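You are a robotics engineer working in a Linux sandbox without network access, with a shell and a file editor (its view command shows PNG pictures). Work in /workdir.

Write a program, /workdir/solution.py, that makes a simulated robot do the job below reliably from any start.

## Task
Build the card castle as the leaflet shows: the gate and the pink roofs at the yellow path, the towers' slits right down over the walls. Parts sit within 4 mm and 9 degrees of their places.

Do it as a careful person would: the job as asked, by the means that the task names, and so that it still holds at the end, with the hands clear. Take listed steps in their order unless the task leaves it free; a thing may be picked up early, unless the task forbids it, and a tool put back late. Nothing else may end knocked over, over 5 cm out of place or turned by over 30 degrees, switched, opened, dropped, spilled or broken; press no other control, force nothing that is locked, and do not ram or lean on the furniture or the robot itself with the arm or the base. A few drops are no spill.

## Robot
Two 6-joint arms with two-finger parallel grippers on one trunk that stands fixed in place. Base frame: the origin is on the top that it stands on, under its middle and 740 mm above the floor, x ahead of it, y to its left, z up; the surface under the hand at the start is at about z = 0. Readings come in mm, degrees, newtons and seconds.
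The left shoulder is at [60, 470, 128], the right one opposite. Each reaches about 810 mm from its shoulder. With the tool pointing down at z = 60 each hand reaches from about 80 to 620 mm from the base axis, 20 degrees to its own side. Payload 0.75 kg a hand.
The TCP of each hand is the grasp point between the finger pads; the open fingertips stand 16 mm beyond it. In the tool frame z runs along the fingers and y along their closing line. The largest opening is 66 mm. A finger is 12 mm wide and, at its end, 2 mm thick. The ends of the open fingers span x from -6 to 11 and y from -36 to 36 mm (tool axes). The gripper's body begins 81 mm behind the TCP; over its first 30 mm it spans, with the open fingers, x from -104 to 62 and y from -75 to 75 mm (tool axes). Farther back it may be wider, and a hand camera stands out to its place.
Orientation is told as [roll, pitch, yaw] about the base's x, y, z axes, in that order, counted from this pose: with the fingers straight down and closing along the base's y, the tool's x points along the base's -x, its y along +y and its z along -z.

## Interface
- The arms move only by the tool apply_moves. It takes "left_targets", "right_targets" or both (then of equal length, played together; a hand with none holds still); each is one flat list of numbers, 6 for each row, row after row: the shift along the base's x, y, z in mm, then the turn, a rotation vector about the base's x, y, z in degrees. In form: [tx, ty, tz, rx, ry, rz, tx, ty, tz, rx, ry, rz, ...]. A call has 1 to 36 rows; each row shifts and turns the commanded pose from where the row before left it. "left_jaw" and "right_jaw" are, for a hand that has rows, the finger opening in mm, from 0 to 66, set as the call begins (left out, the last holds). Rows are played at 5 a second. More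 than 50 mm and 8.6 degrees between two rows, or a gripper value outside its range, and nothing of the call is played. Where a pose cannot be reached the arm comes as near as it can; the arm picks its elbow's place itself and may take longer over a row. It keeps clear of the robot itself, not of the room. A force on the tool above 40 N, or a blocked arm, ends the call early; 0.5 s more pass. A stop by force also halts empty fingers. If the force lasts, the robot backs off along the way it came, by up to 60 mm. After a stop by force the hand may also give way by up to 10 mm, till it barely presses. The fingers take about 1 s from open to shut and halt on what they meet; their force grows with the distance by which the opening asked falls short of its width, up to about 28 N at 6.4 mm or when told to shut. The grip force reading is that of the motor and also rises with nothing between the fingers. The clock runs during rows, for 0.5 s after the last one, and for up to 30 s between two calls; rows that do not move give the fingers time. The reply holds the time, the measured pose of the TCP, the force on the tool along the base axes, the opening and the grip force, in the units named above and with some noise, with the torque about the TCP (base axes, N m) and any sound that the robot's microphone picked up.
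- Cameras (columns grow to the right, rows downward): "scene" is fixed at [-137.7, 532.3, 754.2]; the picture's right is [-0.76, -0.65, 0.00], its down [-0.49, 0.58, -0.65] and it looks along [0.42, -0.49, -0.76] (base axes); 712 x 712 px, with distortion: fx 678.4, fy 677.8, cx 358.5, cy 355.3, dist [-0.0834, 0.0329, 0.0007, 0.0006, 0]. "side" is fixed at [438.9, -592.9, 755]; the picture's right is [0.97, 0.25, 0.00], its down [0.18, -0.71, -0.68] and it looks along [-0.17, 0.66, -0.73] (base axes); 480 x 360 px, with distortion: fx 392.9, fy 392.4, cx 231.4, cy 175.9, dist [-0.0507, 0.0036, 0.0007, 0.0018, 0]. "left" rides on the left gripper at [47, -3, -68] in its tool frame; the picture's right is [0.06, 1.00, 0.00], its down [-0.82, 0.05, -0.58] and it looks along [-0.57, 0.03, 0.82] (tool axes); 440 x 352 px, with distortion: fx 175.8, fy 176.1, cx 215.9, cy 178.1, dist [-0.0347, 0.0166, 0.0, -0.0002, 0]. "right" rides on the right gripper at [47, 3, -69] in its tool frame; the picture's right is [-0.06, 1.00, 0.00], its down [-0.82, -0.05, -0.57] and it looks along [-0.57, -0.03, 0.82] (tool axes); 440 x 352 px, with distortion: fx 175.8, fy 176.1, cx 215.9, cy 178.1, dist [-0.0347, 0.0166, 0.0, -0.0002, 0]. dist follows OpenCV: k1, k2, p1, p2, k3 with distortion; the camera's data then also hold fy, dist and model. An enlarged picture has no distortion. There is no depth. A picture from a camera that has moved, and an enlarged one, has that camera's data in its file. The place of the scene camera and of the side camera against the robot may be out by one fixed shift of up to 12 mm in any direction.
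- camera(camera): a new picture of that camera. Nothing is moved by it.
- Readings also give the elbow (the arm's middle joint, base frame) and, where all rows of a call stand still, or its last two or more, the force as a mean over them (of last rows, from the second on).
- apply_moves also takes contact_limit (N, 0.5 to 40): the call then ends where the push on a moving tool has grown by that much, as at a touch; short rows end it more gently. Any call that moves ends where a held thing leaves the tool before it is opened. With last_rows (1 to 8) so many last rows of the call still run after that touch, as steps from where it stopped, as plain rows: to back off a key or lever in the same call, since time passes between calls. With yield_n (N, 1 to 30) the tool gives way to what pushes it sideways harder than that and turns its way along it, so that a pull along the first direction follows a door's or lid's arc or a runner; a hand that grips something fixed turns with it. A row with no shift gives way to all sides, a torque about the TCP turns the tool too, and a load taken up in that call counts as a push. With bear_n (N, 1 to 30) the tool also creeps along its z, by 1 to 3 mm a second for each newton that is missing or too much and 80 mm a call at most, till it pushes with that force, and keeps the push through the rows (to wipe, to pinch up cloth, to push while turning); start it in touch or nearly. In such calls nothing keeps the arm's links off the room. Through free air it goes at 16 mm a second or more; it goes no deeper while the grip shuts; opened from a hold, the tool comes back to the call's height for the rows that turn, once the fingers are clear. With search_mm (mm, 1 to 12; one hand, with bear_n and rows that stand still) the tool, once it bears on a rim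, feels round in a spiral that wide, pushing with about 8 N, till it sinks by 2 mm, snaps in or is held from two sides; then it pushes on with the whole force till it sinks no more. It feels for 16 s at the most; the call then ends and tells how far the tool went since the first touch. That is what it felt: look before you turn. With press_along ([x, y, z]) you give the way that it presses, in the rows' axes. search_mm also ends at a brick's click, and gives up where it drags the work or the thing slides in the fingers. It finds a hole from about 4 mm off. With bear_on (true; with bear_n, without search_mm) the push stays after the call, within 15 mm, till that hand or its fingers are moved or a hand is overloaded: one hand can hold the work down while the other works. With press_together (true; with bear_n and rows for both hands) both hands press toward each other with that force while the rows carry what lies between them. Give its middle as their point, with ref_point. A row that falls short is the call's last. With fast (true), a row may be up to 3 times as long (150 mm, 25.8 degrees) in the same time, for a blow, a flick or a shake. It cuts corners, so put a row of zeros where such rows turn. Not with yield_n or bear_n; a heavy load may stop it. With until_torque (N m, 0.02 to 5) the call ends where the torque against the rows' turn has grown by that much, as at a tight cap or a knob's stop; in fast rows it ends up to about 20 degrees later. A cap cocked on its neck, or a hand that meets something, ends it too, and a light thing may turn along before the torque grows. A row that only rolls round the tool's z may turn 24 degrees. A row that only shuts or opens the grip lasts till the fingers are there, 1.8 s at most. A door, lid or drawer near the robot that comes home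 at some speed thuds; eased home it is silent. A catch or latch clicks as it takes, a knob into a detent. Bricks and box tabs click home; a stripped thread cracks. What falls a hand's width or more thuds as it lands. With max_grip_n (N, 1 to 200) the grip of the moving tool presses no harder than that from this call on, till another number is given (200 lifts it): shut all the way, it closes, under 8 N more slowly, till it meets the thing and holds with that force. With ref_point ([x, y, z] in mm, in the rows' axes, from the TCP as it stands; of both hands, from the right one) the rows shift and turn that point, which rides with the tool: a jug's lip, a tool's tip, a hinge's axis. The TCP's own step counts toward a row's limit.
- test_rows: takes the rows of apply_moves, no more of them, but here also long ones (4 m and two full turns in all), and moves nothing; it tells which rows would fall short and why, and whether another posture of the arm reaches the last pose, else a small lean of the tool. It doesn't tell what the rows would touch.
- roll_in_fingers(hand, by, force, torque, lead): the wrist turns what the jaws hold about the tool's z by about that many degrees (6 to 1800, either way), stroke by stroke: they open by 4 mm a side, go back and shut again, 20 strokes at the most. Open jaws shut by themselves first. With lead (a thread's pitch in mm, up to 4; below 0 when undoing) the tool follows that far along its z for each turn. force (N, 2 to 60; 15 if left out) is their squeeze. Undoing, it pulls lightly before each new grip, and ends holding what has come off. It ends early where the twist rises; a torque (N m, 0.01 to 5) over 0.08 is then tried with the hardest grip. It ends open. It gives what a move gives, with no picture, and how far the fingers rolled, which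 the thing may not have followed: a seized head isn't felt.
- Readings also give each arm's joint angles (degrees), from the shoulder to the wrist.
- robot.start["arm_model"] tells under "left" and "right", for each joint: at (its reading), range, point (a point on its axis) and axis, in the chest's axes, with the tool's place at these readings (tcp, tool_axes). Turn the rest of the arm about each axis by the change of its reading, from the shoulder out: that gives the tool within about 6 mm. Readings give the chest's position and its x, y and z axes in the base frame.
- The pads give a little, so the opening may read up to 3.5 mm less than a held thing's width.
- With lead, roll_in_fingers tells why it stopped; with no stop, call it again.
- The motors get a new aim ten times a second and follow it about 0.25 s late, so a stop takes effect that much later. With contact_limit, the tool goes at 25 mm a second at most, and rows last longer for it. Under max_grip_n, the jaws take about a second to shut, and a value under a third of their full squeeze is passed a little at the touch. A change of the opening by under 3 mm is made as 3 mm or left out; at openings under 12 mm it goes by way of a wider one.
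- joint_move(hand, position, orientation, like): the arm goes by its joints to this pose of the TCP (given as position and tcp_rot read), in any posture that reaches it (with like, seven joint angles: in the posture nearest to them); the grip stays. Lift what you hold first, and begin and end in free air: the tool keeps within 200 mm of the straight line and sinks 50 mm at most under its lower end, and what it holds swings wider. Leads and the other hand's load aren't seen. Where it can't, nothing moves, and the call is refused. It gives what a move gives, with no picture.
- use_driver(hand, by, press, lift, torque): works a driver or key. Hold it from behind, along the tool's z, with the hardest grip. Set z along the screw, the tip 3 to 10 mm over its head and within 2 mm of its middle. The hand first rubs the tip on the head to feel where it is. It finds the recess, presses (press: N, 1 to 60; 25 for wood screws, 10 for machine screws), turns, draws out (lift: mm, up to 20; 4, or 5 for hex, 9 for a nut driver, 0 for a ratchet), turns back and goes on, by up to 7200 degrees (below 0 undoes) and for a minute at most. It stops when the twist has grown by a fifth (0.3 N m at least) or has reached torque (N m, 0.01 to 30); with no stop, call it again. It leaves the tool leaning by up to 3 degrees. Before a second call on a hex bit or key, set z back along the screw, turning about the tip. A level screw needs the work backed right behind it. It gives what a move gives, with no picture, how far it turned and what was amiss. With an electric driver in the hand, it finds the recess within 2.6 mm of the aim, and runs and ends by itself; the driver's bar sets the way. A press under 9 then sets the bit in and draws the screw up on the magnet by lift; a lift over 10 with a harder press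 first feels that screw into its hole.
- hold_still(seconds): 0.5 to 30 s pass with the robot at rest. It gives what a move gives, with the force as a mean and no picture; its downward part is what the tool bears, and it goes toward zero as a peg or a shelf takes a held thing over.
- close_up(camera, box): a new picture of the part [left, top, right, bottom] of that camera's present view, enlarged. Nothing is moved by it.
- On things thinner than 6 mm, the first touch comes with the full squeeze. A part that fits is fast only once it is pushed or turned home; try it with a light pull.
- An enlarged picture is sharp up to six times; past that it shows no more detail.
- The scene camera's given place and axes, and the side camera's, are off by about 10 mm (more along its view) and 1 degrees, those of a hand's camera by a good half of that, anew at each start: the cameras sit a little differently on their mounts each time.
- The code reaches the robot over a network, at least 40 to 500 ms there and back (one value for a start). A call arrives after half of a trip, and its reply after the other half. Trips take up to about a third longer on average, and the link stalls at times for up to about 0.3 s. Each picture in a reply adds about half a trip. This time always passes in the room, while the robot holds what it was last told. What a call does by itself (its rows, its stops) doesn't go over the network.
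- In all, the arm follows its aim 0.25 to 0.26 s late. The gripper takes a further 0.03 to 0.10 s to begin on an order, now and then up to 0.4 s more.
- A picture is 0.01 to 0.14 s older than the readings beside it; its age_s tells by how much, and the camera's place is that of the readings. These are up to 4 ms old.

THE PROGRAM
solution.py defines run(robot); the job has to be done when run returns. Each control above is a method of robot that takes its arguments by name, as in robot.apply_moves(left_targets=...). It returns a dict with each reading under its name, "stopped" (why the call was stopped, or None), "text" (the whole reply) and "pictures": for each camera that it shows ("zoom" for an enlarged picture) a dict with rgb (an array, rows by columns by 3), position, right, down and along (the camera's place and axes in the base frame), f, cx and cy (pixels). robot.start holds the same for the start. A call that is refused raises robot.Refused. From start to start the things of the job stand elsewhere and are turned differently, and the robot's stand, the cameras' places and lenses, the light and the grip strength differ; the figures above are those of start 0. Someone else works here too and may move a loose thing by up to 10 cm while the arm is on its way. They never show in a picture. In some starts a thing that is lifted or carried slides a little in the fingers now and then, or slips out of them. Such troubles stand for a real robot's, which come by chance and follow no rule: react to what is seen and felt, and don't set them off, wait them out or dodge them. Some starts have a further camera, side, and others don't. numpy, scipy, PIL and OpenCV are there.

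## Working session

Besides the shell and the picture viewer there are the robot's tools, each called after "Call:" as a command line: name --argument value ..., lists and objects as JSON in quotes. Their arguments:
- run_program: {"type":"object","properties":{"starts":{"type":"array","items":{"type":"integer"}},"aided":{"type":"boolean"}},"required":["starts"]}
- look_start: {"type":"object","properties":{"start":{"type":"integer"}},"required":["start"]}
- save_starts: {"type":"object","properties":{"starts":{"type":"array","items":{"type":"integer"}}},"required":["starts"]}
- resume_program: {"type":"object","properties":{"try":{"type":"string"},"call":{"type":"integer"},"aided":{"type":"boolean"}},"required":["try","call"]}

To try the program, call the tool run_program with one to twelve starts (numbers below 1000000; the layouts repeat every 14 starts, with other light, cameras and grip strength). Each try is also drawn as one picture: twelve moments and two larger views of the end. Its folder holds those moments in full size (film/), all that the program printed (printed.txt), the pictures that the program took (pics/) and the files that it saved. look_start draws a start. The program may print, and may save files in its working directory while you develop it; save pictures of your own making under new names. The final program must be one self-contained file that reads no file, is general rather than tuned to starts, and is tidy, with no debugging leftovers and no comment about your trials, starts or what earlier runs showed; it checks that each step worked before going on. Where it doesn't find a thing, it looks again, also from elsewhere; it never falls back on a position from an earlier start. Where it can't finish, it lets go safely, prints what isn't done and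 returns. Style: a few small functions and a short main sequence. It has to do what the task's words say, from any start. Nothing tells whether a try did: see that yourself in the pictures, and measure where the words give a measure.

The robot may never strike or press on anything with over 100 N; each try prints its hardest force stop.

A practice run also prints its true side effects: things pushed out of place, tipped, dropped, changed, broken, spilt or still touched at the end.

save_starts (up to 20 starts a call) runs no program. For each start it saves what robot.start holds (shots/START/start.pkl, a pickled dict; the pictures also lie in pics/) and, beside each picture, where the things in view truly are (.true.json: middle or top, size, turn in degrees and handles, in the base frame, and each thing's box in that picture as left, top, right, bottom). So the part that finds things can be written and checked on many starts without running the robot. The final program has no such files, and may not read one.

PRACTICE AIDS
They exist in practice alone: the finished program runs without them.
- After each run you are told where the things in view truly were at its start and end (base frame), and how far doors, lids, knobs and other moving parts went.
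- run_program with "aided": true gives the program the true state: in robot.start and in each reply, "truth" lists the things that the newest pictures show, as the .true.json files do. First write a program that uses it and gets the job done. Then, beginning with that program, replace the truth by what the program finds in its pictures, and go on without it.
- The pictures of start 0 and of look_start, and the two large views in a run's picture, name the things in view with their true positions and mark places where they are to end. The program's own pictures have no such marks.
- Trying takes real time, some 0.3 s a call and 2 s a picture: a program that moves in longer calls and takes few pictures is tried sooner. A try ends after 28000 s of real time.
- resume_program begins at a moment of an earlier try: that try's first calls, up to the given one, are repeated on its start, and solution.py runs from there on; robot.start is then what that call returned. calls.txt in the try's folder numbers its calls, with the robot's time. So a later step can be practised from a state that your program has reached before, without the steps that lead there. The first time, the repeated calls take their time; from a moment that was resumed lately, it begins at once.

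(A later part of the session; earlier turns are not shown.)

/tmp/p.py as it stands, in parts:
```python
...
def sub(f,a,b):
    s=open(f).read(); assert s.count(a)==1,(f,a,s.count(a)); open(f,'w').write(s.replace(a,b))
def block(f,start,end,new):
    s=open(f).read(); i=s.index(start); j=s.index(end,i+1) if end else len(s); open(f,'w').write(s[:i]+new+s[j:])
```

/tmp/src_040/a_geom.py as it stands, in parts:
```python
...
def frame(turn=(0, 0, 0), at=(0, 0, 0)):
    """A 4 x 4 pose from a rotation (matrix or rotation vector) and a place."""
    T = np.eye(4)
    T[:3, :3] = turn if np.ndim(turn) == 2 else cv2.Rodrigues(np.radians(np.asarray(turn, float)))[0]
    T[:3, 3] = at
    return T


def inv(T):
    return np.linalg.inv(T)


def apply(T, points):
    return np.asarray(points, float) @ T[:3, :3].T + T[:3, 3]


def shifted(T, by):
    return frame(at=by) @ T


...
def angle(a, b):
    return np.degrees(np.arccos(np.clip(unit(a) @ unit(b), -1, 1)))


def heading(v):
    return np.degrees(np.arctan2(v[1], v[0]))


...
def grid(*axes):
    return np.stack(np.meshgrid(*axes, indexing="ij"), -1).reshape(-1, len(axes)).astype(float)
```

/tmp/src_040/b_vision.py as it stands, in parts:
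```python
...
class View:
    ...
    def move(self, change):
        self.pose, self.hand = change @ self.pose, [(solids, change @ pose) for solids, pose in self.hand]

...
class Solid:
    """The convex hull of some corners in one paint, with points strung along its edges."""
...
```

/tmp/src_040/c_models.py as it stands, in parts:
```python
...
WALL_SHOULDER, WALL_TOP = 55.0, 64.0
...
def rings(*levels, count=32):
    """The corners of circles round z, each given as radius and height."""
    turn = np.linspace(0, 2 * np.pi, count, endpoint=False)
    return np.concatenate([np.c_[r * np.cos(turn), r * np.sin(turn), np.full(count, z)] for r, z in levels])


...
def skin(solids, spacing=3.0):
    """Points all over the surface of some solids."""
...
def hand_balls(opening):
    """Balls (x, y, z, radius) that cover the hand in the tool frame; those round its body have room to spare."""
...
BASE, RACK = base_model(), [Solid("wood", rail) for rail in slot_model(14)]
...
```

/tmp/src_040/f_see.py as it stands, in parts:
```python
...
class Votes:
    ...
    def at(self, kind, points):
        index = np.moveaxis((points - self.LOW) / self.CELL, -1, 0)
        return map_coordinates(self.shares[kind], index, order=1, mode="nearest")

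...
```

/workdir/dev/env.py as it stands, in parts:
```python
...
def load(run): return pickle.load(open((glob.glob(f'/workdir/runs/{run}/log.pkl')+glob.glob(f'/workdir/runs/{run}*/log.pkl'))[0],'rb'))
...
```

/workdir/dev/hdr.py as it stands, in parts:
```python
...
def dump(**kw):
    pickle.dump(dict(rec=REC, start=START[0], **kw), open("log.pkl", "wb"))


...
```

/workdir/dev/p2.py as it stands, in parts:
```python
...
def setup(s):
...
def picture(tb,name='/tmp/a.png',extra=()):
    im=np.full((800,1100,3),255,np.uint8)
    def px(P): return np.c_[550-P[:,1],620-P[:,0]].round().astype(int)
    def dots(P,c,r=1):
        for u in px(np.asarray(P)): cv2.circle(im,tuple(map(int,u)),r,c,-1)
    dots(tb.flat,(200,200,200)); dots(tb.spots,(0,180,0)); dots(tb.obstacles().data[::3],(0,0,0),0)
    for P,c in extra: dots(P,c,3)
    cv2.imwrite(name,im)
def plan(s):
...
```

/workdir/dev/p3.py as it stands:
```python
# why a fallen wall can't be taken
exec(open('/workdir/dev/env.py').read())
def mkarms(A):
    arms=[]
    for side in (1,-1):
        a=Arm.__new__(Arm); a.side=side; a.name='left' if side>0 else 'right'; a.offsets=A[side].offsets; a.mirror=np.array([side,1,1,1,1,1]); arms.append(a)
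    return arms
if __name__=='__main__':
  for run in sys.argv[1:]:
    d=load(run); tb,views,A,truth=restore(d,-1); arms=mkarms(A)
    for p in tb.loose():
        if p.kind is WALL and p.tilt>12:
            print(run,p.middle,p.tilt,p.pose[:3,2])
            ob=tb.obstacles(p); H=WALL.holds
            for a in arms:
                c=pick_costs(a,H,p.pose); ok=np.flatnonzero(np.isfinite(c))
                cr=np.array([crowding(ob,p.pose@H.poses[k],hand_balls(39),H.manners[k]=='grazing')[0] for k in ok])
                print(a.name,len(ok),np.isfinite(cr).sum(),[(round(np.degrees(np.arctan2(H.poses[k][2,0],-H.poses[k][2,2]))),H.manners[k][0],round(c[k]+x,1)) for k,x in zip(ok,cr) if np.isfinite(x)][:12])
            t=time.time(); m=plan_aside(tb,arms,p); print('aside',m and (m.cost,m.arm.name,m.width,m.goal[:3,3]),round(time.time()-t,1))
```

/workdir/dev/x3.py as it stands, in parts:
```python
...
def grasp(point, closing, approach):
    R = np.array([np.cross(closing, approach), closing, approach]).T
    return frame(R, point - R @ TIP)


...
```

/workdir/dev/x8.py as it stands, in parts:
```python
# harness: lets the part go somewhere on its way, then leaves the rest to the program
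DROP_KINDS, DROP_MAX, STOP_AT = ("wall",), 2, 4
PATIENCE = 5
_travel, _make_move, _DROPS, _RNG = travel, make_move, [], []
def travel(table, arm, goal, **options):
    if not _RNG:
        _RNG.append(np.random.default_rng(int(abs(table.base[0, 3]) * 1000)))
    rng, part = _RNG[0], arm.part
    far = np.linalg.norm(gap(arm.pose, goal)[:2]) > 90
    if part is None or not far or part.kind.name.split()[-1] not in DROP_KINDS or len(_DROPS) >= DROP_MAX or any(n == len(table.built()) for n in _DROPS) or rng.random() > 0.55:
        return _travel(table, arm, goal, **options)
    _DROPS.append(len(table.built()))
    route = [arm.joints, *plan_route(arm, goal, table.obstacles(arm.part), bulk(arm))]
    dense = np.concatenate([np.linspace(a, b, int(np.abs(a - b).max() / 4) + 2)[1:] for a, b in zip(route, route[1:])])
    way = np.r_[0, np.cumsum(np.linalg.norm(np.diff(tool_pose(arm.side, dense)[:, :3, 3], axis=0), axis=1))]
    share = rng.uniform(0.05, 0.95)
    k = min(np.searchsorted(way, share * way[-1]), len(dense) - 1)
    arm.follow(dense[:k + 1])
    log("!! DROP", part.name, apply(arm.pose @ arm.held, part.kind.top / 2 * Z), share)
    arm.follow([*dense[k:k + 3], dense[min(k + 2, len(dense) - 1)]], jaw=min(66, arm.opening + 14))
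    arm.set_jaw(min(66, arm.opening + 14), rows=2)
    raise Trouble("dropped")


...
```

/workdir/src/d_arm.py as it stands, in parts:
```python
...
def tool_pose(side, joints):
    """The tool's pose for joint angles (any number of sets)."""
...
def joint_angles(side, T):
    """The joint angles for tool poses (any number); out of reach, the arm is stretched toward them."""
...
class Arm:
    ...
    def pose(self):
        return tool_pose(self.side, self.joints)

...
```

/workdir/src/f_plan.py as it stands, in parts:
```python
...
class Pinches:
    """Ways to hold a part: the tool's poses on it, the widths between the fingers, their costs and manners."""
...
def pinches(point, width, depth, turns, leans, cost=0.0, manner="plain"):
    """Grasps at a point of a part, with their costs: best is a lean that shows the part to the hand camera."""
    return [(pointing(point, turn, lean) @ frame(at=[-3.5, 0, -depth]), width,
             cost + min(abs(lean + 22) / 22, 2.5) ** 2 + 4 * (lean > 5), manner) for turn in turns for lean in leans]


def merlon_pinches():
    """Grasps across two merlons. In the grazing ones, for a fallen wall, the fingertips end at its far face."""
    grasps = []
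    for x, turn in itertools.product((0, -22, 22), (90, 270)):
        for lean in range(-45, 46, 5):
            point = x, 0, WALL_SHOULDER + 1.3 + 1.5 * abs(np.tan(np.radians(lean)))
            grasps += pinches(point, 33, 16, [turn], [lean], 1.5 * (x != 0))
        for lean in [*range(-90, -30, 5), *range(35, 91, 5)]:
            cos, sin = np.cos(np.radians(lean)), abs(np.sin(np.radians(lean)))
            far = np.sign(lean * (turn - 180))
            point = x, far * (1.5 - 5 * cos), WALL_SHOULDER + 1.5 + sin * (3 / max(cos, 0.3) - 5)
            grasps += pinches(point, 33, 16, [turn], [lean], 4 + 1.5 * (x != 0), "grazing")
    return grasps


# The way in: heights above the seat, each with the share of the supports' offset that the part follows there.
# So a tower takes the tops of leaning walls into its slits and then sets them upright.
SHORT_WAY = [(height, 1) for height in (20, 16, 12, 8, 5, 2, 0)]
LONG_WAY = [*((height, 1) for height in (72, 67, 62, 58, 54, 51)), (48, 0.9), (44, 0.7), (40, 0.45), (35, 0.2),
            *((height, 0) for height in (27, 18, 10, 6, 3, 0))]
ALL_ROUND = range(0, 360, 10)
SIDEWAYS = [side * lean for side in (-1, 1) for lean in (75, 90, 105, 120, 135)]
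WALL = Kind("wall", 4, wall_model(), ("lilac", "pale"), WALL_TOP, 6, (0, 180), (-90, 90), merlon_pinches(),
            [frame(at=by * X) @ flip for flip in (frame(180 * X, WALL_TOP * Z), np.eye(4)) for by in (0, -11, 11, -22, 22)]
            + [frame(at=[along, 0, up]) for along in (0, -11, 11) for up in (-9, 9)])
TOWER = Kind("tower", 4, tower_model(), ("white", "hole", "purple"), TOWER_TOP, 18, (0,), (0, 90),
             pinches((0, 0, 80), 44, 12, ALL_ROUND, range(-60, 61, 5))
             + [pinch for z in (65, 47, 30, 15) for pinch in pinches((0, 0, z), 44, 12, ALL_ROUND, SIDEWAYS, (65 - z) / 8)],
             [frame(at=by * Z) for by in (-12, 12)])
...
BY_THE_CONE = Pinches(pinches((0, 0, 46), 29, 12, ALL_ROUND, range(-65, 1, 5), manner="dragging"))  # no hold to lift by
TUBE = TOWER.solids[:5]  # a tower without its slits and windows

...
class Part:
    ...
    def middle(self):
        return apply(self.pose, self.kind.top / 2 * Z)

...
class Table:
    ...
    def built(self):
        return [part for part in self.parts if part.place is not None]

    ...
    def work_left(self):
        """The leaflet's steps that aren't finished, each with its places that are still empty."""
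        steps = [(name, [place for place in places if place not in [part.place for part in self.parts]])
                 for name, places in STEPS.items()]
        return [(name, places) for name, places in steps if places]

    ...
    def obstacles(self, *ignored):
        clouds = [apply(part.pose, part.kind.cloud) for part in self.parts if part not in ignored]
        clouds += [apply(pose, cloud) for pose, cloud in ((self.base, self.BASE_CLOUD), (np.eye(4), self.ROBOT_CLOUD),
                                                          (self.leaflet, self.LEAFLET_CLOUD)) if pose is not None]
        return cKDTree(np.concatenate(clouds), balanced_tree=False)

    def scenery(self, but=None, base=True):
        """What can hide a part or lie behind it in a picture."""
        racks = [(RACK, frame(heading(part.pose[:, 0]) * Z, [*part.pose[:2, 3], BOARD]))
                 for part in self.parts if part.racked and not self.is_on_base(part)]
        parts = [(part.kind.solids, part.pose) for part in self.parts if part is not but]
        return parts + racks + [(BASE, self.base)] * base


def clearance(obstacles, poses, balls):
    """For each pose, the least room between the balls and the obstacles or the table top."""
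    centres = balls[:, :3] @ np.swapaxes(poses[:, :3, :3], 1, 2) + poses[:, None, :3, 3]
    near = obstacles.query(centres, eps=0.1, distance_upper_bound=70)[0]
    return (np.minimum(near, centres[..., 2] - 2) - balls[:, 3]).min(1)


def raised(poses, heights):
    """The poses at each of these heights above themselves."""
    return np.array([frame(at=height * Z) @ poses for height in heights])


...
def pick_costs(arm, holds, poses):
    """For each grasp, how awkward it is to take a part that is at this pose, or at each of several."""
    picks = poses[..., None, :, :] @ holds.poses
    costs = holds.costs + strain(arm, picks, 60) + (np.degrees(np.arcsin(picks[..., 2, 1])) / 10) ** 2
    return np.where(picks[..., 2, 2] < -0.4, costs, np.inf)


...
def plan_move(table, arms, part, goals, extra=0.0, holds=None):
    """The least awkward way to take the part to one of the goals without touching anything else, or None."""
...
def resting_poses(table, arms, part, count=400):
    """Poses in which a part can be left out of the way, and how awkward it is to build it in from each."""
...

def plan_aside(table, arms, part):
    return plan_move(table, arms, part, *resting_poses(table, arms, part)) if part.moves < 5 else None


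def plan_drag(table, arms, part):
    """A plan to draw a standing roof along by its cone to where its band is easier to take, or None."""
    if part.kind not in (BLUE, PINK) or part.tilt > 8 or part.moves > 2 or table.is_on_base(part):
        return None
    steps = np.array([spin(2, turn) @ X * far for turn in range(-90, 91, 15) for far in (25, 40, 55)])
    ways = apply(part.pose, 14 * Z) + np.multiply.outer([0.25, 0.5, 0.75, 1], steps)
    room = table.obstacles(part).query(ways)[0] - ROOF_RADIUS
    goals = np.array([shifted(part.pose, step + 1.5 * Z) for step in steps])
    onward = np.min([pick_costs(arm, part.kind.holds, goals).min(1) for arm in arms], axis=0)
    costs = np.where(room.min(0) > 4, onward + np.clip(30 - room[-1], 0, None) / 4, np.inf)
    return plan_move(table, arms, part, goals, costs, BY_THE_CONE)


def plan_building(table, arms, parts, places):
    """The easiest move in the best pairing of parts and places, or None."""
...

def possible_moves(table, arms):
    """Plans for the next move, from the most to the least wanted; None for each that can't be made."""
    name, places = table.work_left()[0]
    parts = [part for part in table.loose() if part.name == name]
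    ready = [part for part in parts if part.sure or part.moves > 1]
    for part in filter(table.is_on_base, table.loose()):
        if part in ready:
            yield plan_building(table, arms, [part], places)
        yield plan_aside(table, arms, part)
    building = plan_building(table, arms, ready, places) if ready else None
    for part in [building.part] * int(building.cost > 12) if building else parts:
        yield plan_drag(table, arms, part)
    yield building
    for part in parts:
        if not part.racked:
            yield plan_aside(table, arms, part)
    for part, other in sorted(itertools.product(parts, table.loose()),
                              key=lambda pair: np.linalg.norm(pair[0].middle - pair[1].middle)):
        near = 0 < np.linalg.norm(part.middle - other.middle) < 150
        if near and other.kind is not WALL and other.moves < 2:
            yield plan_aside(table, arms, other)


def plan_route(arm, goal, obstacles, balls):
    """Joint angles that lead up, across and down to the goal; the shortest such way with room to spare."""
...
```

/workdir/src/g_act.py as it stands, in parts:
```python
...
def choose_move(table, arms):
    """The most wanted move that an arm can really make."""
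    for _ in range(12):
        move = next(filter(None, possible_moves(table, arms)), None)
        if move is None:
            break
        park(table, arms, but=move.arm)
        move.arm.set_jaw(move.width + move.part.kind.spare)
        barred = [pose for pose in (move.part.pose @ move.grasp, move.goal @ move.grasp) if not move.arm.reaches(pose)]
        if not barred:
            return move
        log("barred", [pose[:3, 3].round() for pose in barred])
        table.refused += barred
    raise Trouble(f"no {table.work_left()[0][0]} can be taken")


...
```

```bash
cd /workdir; cat dev/p2.py | head -40; cat > /tmp/e.py <<'E'
exec(open('/tmp/p.py').read())
f='src/f_plan.py'
block(f,'def merlon_pinches','# The way in','''def merlon_pinches():
    """Grasps across two merlons. In the grazing ones, for a fallen wall, the fingertips end at its far face."""
    grasps = []
    for x, turn in itertools.product((0, -22, 22), (90, 270)):
        for lean in range(-45, 46, 5):
            point = x, 0, WALL_SHOULDER + 1.3 + 1.5 * abs(np.tan(np.radians(lean)))
            grasps += pinches(point, 33, 16, [turn], [lean], 1.5 * (x != 0))
        for lean in [*range(-125, -30, 5), *range(35, 126, 5)]:
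            cos, sin = np.cos(np.radians(lean)), abs(np.sin(np.radians(lean)))
            rise = sin * (3 / max(cos, 0.3) - 5) if cos > 0 else 5 * sin - 3 * cos / sin
            point = x, np.sign(lean * (turn - 180)) * (1.5 - 5 * abs(cos)), WALL_SHOULDER + 1.5 + rise
            grasps += pinches(point, 33, 16, [turn], [lean], 4 + 1.5 * (x != 0) - 8 * min(cos, 0), "grazing")
    return grasps


def end_pinches():
    """Grazing grasps across the height of a fallen wall, at either end."""
    grasps = []
    for x, face, lean in itertools.product((-43.5, 43.5), (-90, 90), range(-40, 41, 10)):
        lying = frame(face * X, [x, 0, WALL_SHOULDER / 2])
        for pose, *rest in pinches((0, 0, 5 * abs(np.sin(np.radians(lean))) - 1.5), WALL_SHOULDER, 16, (0, 180), [lean],
                                   manner="grazing"):
            grasps.append((lying @ pose, *rest))
    return grasps


''')
sub(f,'''TUBE = TOWER''','''BY_THE_END = Pinches(end_pinches())
TUBE = TOWER''')
block(f,'def plan_aside','def plan_drag','''def plan_aside(table, arms, part):
    """A plan to put a part where it is out of the way and easy to take, or None."""
    if part.moves > 4:
        return None
    goals, costs = resting_poses(table, arms, part)
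    moves = [plan_move(table, arms, part, goals, costs, holds)
             for holds in [part.kind.holds] + [BY_THE_END] * (part.kind is WALL)]
    return min(filter(None, moves), key=lambda move: move.cost, default=None)


''')
E
python3 /tmp/e.py; python3 dev/p3.py 042_start2 042_start3
```

```text
exec(open('/workdir/dev/p1.py').read().split("def one(s)")[0].replace("exec(open('/workdir/dev/d2.py').read().split(\"def one\")[0])","exec(open('/workdir/dev/d2.py').read().split('def '+'one')[0])"))
def setup(s):
    tb=Table(); arms=[Arm(R(0),n) for n in('left','right')]
    f=f'/tmp/setup_{s}.pkl'
    if not os.path.exists(f):
        _,V,tb.base,T=survey(f'017_start{s}'); clear(_,V)
        vo=getvotes(s,V); tb.leaflet=find_leaflet(V,vo,tb.rng)
        tb.parts=[Part({k.name:k for k in KINDS}[n],p) for n,p in pickle.load(open(f'/tmp/tb_{s}.pkl','rb'))]
        W=tb.of_kind(WALL); max(W,key=lambda w:door_darkness(tb,V,w)).gate=True
        vo=Votes(V,tb.parts)
        pickle.dump((tb.base,tb.leaflet,[(p.kind.name,p.pose,p.gate) for p in tb.parts],vo.flat_spots()),open(f,'wb'))
    tb.base,tb.leaflet,P,flat=pickle.load(open(f,'rb')); tb.parts=[]
    for n,p,g in P:
        q=Part({k.name:k for k in KINDS}[n],p); q.gate=g; tb.parts.append(q)
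    class V: 
        def flat_spots(s): return flat
    tb.spots=resting_spots(tb,arms,flat); tb.flat=flat
    return tb,arms
def picture(tb,name='/tmp/a.png',extra=()):
    im=np.full((800,1100,3),255,np.uint8)
    def px(P): return np.c_[550-P[:,1],620-P[:,0]].round().astype(int)
    def dots(P,c,r=1):
        for u in px(np.asarray(P)): cv2.circle(im,tuple(map(int,u)),r,c,-1)
    dots(tb.flat,(200,200,200)); dots(tb.spots,(0,180,0)); dots(tb.obstacles().data[::3],(0,0,0),0)
    for P,c in extra: dots(P,c,3)
    cv2.imwrite(name,im)
def plan(s):
    tb,arms=setup(s); out=[]; t0=time.time()
    while tb.work_left() and len(out)<22:
        m=next(filter(None,possible_moves(tb,arms)),None)
        if m is None: out.append('NONE'); break
        lean=np.degrees(np.arctan2(m.grasp[2,0],-m.grasp[2,2]))
        out.append(f"{m.part.name[0]}{m.place if m.place is not None else '[t%.0f>%.0f,%.0f,t%.0f,h%.0f]'%(m.part.tilt,*m.goal[:2,3],angle(m.goal[:3,2],Z),heading(m.goal[:3,2]))}{m.arm.name[0]}{m.cost:.0f}/{lean:.0f}"+(m.manner[0].upper() if m.manner!='plain' else '')+'L'*int(m.part.tilt>30))
        m.part.pose,m.part.place=m.goal,m.place; m.part.moves+=m.place is None
    return f"{s} {len(tb.spots)} "+' '.join(out)+f" {time.time()-t0:.0f}s"
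if __name__=='__main__':
    with Pool(2) as P: print(*P.map(plan,eval(sys.argv[1]),1),sep='\n')
042_start2 [70.78 20.26 36.54] 58.50725337189926 [-0.85  0.    0.52]
left 37 2 [(-120, 'g', np.float64(18.5)), (-120, 'g', np.float64(18.4))]
right 24 2 [(-120, 'g', np.float64(20.0)), (-120, 'g', np.float64(19.0))]
aside (np.float64(23.648813267579495), 'left', np.float64(55.0), array([334.28, 244.29,   1.52])) 4.1
042_start3 [311.86 -29.45  12.68] 109.8479307189 [ 0.94 -0.04 -0.34]
left 24 11 [(115, 'g', np.float64(19.8)), (120, 'g', np.float64(18.9)), (125, 'g', np.float64(19.5)), (-125, 'g', np.float64(15.6)), (120, 'g', np.float64(21.2)), (125, 'g', np.float64(21.5)), (-125, 'g', np.float64(17.5)), (115, 'g', np.float64(21.1)), (120, 'g', np.float64(20.0)), (125, 'g', np.float64(20.7)), (-125, 'g', np.float64(17.0))]
right 60 12 [(115, 'g', np.float64(19.1)), (120, 'g', np.float64(18.3)), (125, 'g', np.float64(18.9)), (-125, 'g', np.float64(15.0)), (115, 'g', np.float64(20.4)), (120, 'g', np.float64(19.8)), (125, 'g', np.float64(20.3)), (-125, 'g', np.float64(16.3)), (115, 'g', np.float64(21.0)), (120, 'g', np.float64(19.8)), (125, 'g', np.float64(20.6)), (-125, 'g', np.float64(16.8))]
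aside (np.float64(26.90220313624831), 'right', np.int64(33), array([ 309.11, -480.68,    1.52])) 2.5
```

```bash
cd /workdir; cat > dev/p4.py <<'E'
# can fallen walls be taken? crude drop model
exec(open('/workdir/dev/p2.py').read().split("def plan(s)")[0])
def field(tb,part):
    P=tb.obstacles(part).data; H=np.zeros((400,600))
    racks=[apply(T,skin(S,2)) for S,T in tb.scenery(but=part) if S is RACK]
    P=np.concatenate([P[np.hypot(*P[:,:2].T)>58],apply(tb.base,skin(BASE,2)),skin([Solid('black',rings((47,0),(47,150)),traced=False)],2),*racks])
    i,j=((P[:,:2]+[200,600])/2).round().astype(int).clip(0,[399,599]).T
    np.maximum.at(H,(i,j),P[:,2]); return cv2.morphologyEx(H,cv2.MORPH_CLOSE,np.ones((3,3)))
CL=skin(WALL.solids,4)
def height(H,T):
    P=apply(T,CL); i,j=((P[:,:2]+[200,600])/2).round().astype(int).clip(0,[399,599]).T
    return (H[i,j]-P[:,2]).max()
def fall(H,xy,yaw,side,rng):
    T=frame(yaw*Z,[*xy,0]); T=shifted(T,height(H,T)*Z)
    def com(T): return apply(T,30*Z)[2]
    for _ in range(200):   # tip over the foot
        best=None
        for step in ([side*3,0,0],[side*3,2,0],[side*3,-2,0],[0,2,0],[0,-2,0],[side*3,0,3],[side*3,0,-3],[side*6,0,0]):
            U=T@frame(step); U=shifted(U,height(H,U)*Z)
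            if com(U)<com(T)+0.3*(angle(T[:3,2],Z)<10 and step[0]!=0)-0.02 and (best is None or com(U)<com(best)): best=U
        if best is None: break
        T=best
    return T
def one(s):
    tb,arms=setup(s); rng=np.random.default_rng(s); out=[]
    while len(tb.built())<4:
        m=next(filter(None,possible_moves(tb,arms)),None)
        if m.part.kind is WALL:
            H=field(tb,m.part); p0=m.part.pose
            for k in range(N):
                share=rng.uniform(0.1,1); a,b=[joint_angles(m.arm.side,shifted(T@m.grasp,60*Z)) for T in (p0,m.goal)]
                T=tool_pose(m.arm.side,a+share*(b-a))@inv(m.grasp)
                m.part.pose=fall(H,T[:2,3]+rng.normal(0,6,2),heading(T[:,0])+rng.normal(0,8),rng.choice([-1,1]),rng)
                if m.part.middle[2]>62: continue
                name,places=tb.work_left()[0]
                q=plan_building(tb,arms,[m.part],places) or plan_aside(tb,arms,m.part)
                out.append((s,len(tb.built()),m.part.pose,q and (q.cost,q.width,q.place,np.degrees(np.arctan2(q.grasp[2,0],-q.grasp[2,2])))))
                print(s,len(tb.built()),m.part.middle.round(),round(m.part.tilt),m.part.pose[:3,2].round(1),'NONE' if q is None else f'{q.cost:.0f} w{q.width} {q.place} {out[-1][3][3]:.0f} {q.manner}',flush=True)
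        m.part.pose,m.part.place=m.goal,m.place; m.part.moves+=m.place is None
    return out
N=3
if __name__=='__main__':
    with Pool(2) as P: R_=sum(P.map(one,eval(sys.argv[1]),1),[])
    pickle.dump(R_,open('/tmp/falls.pkl','wb')); print(sum(r[3] is None for r in R_),'of',len(R_))
E
sed -n 1,12p dev/p1.py; OMP_NUM_THREADS=1 timeout 570 python3 dev/p4.py "[0,1,2,4,5,7,8,10,11,12,13,20]" > /tmp/o.txt 2>&1; grep -c . /tmp/o.txt; grep NONE /tmp/o.txt; tail -3 /tmp/o.txt
```

```text
exec(open('/workdir/dev/d2.py').read().split("def one")[0])
class R:
    Refused=KeyError
    def __init__(s,n): s.start=pickle.load(open(f'/workdir/shots/{n}/start.pkl','rb'))
    def joint_move(s,**k): raise KeyError
def one(s):
    tb=Table(); _,V,tb.base,T=survey(f'017_start{s}'); arms=[Arm(R(0),n) for n in('left','right')]; clear(_,V)
    vo=getvotes(s,V); tb.leaflet=find_leaflet(V,vo,tb.rng)
    tb.parts=[Part({k.name:k for k in KINDS}[n],p) for n,p in pickle.load(open(f'/tmp/tb_{s}.pkl','rb'))]
    W=tb.of_kind(WALL); max(W,key=lambda w:door_darkness(tb,V,w)).gate=True
    vo=Votes(V,tb.parts); tb.spots=resting_spots(tb,vo); pickle.dump((vo.flat_spots(),tb.spots),open(f'/tmp/spots_{s}.pkl','wb'))
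    out=[]; t0=time.time()
129
1 0 [82. 83.  5.] 102 [-1.   0.2 -0.2] NONE
1 0 [65. 91. -1.] 90 [-1.  -0.1 -0. ] NONE
8 0 [77. 59. 11.] 106 [-1.   0.  -0.3] NONE
10 0 [117. 164.  31.] 15 [ 0.3 -0.   1. ] NONE
10 1 [162. 176.  32.] 12 [0.2 0.  1. ] NONE
11 3 [ 25. 101.  -1.] 90 [-0.9 -0.3 -0. ] NONE
13 0 [ 99. -28.  15.] 108 [-0.9  0.  -0.3] NONE
12 0 [ 89. 172.  31.] 18 [0.3 0.1 0.9] NONE
13 1 [117. 147.  36.] 116 [-0.8 -0.5 -0.4] NONE
12 3 [ 51. 117.  10.] 93 [-0.7 -0.7 -0.1] NONE
20 3 [102. 186.   2.] 90 [ 0.9  0.5 -0. ] 30 w33 None -90 grazing
20 3 [ 96. 119.  37.] 27 [-0.3 -0.3  0.9] 27 w33 None -75 grazing
10 of 128
```

```bash
cd /workdir; cat > dev/p5.py <<'E'
exec(open('/workdir/dev/p4.py').read().split("def one(s)")[0])
F=pickle.load(open('/tmp/falls.pkl','rb'))
def state(s,n):
    tb,arms=setup(s)
    while True:
        m=next(filter(None,possible_moves(tb,arms)),None)
        if m.part.kind is WALL and len(tb.built())==n: return tb,arms,m.part
        m.part.pose,m.part.place=m.goal,m.place; m.part.moves+=m.place is None
ims=[]
for s,n,pose,q in F:
    if q is not None: continue
    tb,arms,p=state(s,n); p.pose=pose; ob=tb.obstacles(p); o=f'{s} {n} {p.middle.round()} {p.tilt:.0f}'
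    for H in (WALL.holds,BY_THE_END):
        for a in arms:
            c=pick_costs(a,H,p.pose); ok=np.flatnonzero(np.isfinite(c)); balls=hand_balls(H.widths[0]+6); balls=balls[balls[:,2]<5]
            room=[(clearance(ob,raised(p.pose@H.poses[k],(0,20,45,70)),balls).min(),k) for k in ok]
            o+=f' | {a.name[0]} {len(ok)}'
            if room:
                r,k=max(room); T=p.pose@H.poses[k]; C=apply(T,balls[:,:3]); dd=np.minimum(ob.query(C)[0],C[:,2]-2)-balls[:,3]
                o+=f' room {r:.1f} lean {np.degrees(np.arctan2(H.poses[k][2,0],-H.poses[k][2,2])):.0f} ball {balls[dd.argmin(),:3].round()} at {C[dd.argmin()].round()}'
    print(o); picture(tb,'/tmp/c.png',[(apply(pose,WALL.coarse),(0,0,255))]); ims.append(cv2.imread('/tmp/c.png')[330:720,200:700])
PL.grid(ims,4,'/tmp/a.png')
E
OMP_NUM_THREADS=1 python3 dev/p5.py
```

```text
1 0 [82. 83.  5.] 102 | l 0 | r 0 | l 0 | r 0
1 0 [65. 91. -1.] 90 | l 4 room 0.1 lean 125 ball [ 12. -28. -10.] at [47. 39. 26.] | r 0 | l 0 | r 0
8 0 [77. 59. 11.] 106 | l 0 | r 0 | l 0 | r 0
10 0 [117. 164.  31.] 15 | l 94 room 0.2 lean 25 ball [11. 25. -1.] at [129. 167.  73.] | r 0 | l 0 | r 0
10 1 [162. 176.  32.] 12 | l 106 room 3.6 lean -20 ball [-4. 25. -1.] at [170. 202.  74.] | r 0 | l 0 | r 0
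11 3 [ 25. 101.  -1.] 90 | l 0 | r 0 | l 0 | r 0
12 0 [ 89. 172.  31.] 18 | l 84 room 10.1 lean -5 ball [-4. 25. -1.] at [106. 179.  69.] | r 0 | l 0 | r 0
12 3 [ 51. 117.  10.] 93 | l 0 | r 0 | l 0 | r 0
13 0 [ 99. -28.  15.] 108 | l 0 | r 0 | l 0 | r 0
13 1 [117. 147.  36.] 116 | l 0 | r 0 | l 0 | r 0
```

View /tmp/a.png

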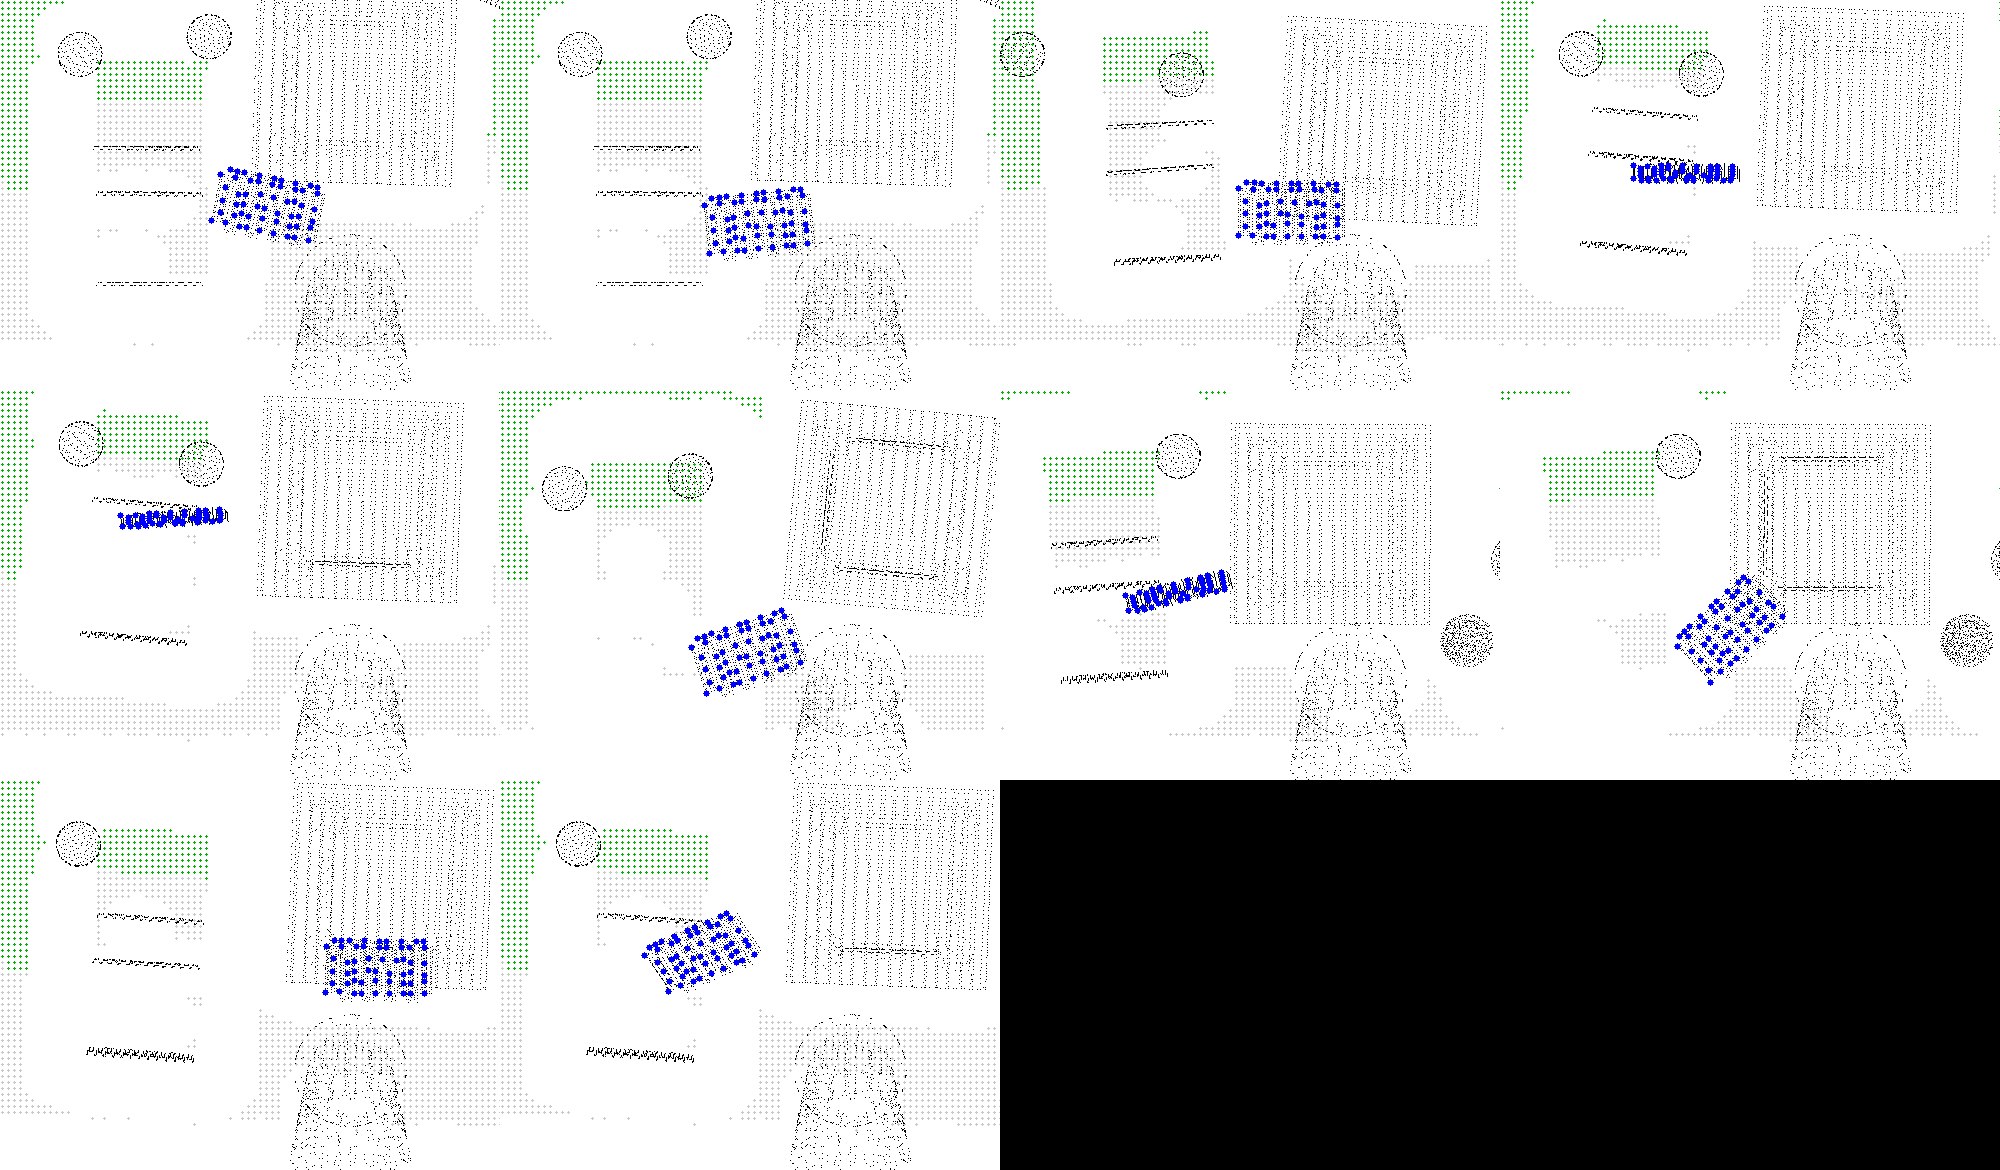

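```bash
cd /workdir; sed -i 's/range(-125, -30, 5), \*range(35, 126, 5)/range(-140, -30, 5), *range(35, 141, 5)/' src/f_plan.py; OMP_NUM_THREADS=1 python3 dev/p5.py; sed -n '/^def possible_moves/,/^def plan_route/p' src/f_plan.py >/dev/null; grep -v NONE /tmp/o.txt | awk '{print $(NF-3), $(NF-2)=="None"?"aside":"build", $NF}' | sort | uniq -c
```

```text
1 0 [82. 83.  5.] 102 | l 9 room 5.2 lean 135 ball [ -4. -25.  -1.] at [61. 61. 11.] | r 0 | l 0 | r 0
1 0 [65. 91. -1.] 90 | l 22 room 1.6 lean -130 ball [ 14. -60. -94.] at [109. 133.  78.] | r 0 | l 0 | r 0
8 0 [77. 59. 11.] 106 | l 3 room 0.7 lean 140 ball [ 12. -28. -10.] at [53. 33. 33.] | r 0 | l 0 | r 0
10 0 [117. 164.  31.] 15 | l 94 room 0.2 lean 25 ball [11. 25. -1.] at [129. 167.  73.] | r 0 | l 0 | r 0
10 1 [162. 176.  32.] 12 | l 106 room 3.6 lean -20 ball [-4. 25. -1.] at [170. 202.  74.] | r 0 | l 0 | r 0
11 3 [ 25. 101.  -1.] 90 | l 6 room 0.3 lean -140 ball [11. 25. -1.] at [13. 94.  6.] | r 0 | l 0 | r 0
12 0 [ 89. 172.  31.] 18 | l 84 room 10.1 lean -5 ball [-4. 25. -1.] at [106. 179.  69.] | r 0 | l 0 | r 0
12 3 [ 51. 117.  10.] 93 | l 4 room 2.2 lean 140 ball [ -85.    8. -114.] at [134. 210.  32.] | r 0 | l 0 | r 0
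13 0 [ 99. -28.  15.] 108 | l 1 room 3.7 lean 140 ball [ -4. -25.  -1.] at [ 84. -31.  18.] | r 6 room 5.0 lean 135 ball [-4. 25. -1.] at [ 83. -25.  19.] | l 0 | r 0
13 1 [117. 147.  36.] 116 | l 9 room 22.9 lean 135 ball [-14.  34. -52.] at [114. 174.  77.] | r 0 | l 0 | r 0
      1 10 of 128 build 128
     12 w33 aside grazing
     26 w33 build grazing
     46 w33 build plain
     34 w55.0 aside grazing
```

```bash
cd /workdir; cat > /tmp/e.py <<'E'
exec(open('/tmp/p.py').read())
f='src/f_plan.py'
sub(f,'''def possible_moves(table, arms):
    """Plans for the next move, from the most to the least wanted; None for each that can't be made."""
    name, places = table.work_left()[0]
''','''def possible_moves(table, arms, name, places):
    """Plans for a step's next move, from the most to the least wanted; None for each that can't be made."""
''')
sub(f,'''            yield plan_aside(table, arms, other)
''','''            yield plan_aside(table, arms, other)
    if name == "gate" and parts and table.work_left()[1][0] == "wall":  # a wall may be in its way
        yield from possible_moves(table, arms, *table.work_left()[1])
''')
sub('src/g_act.py','possible_moves(table, arms))','possible_moves(table, arms, *table.work_left()[0]))')
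E
python3 /tmp/e.py; sed -i 's/possible_moves(tb,arms)/possible_moves(tb,arms,*tb.work_left()[0])/' dev/p2.py dev/p4.py dev/p5.py; sed -i 's/rng.random() > 0.55/rng.random() > 0.7/; s/DROP_MAX, STOP_AT = ("wall",), 2/DROP_MAX, STOP_AT = ("wall",), 3/; s/PATIENCE = 5/PATIENCE = 4/' dev/x8.py; dev/mk.sh dev/x6.py dev/x8.py
```

```text
2045 solution.py
```

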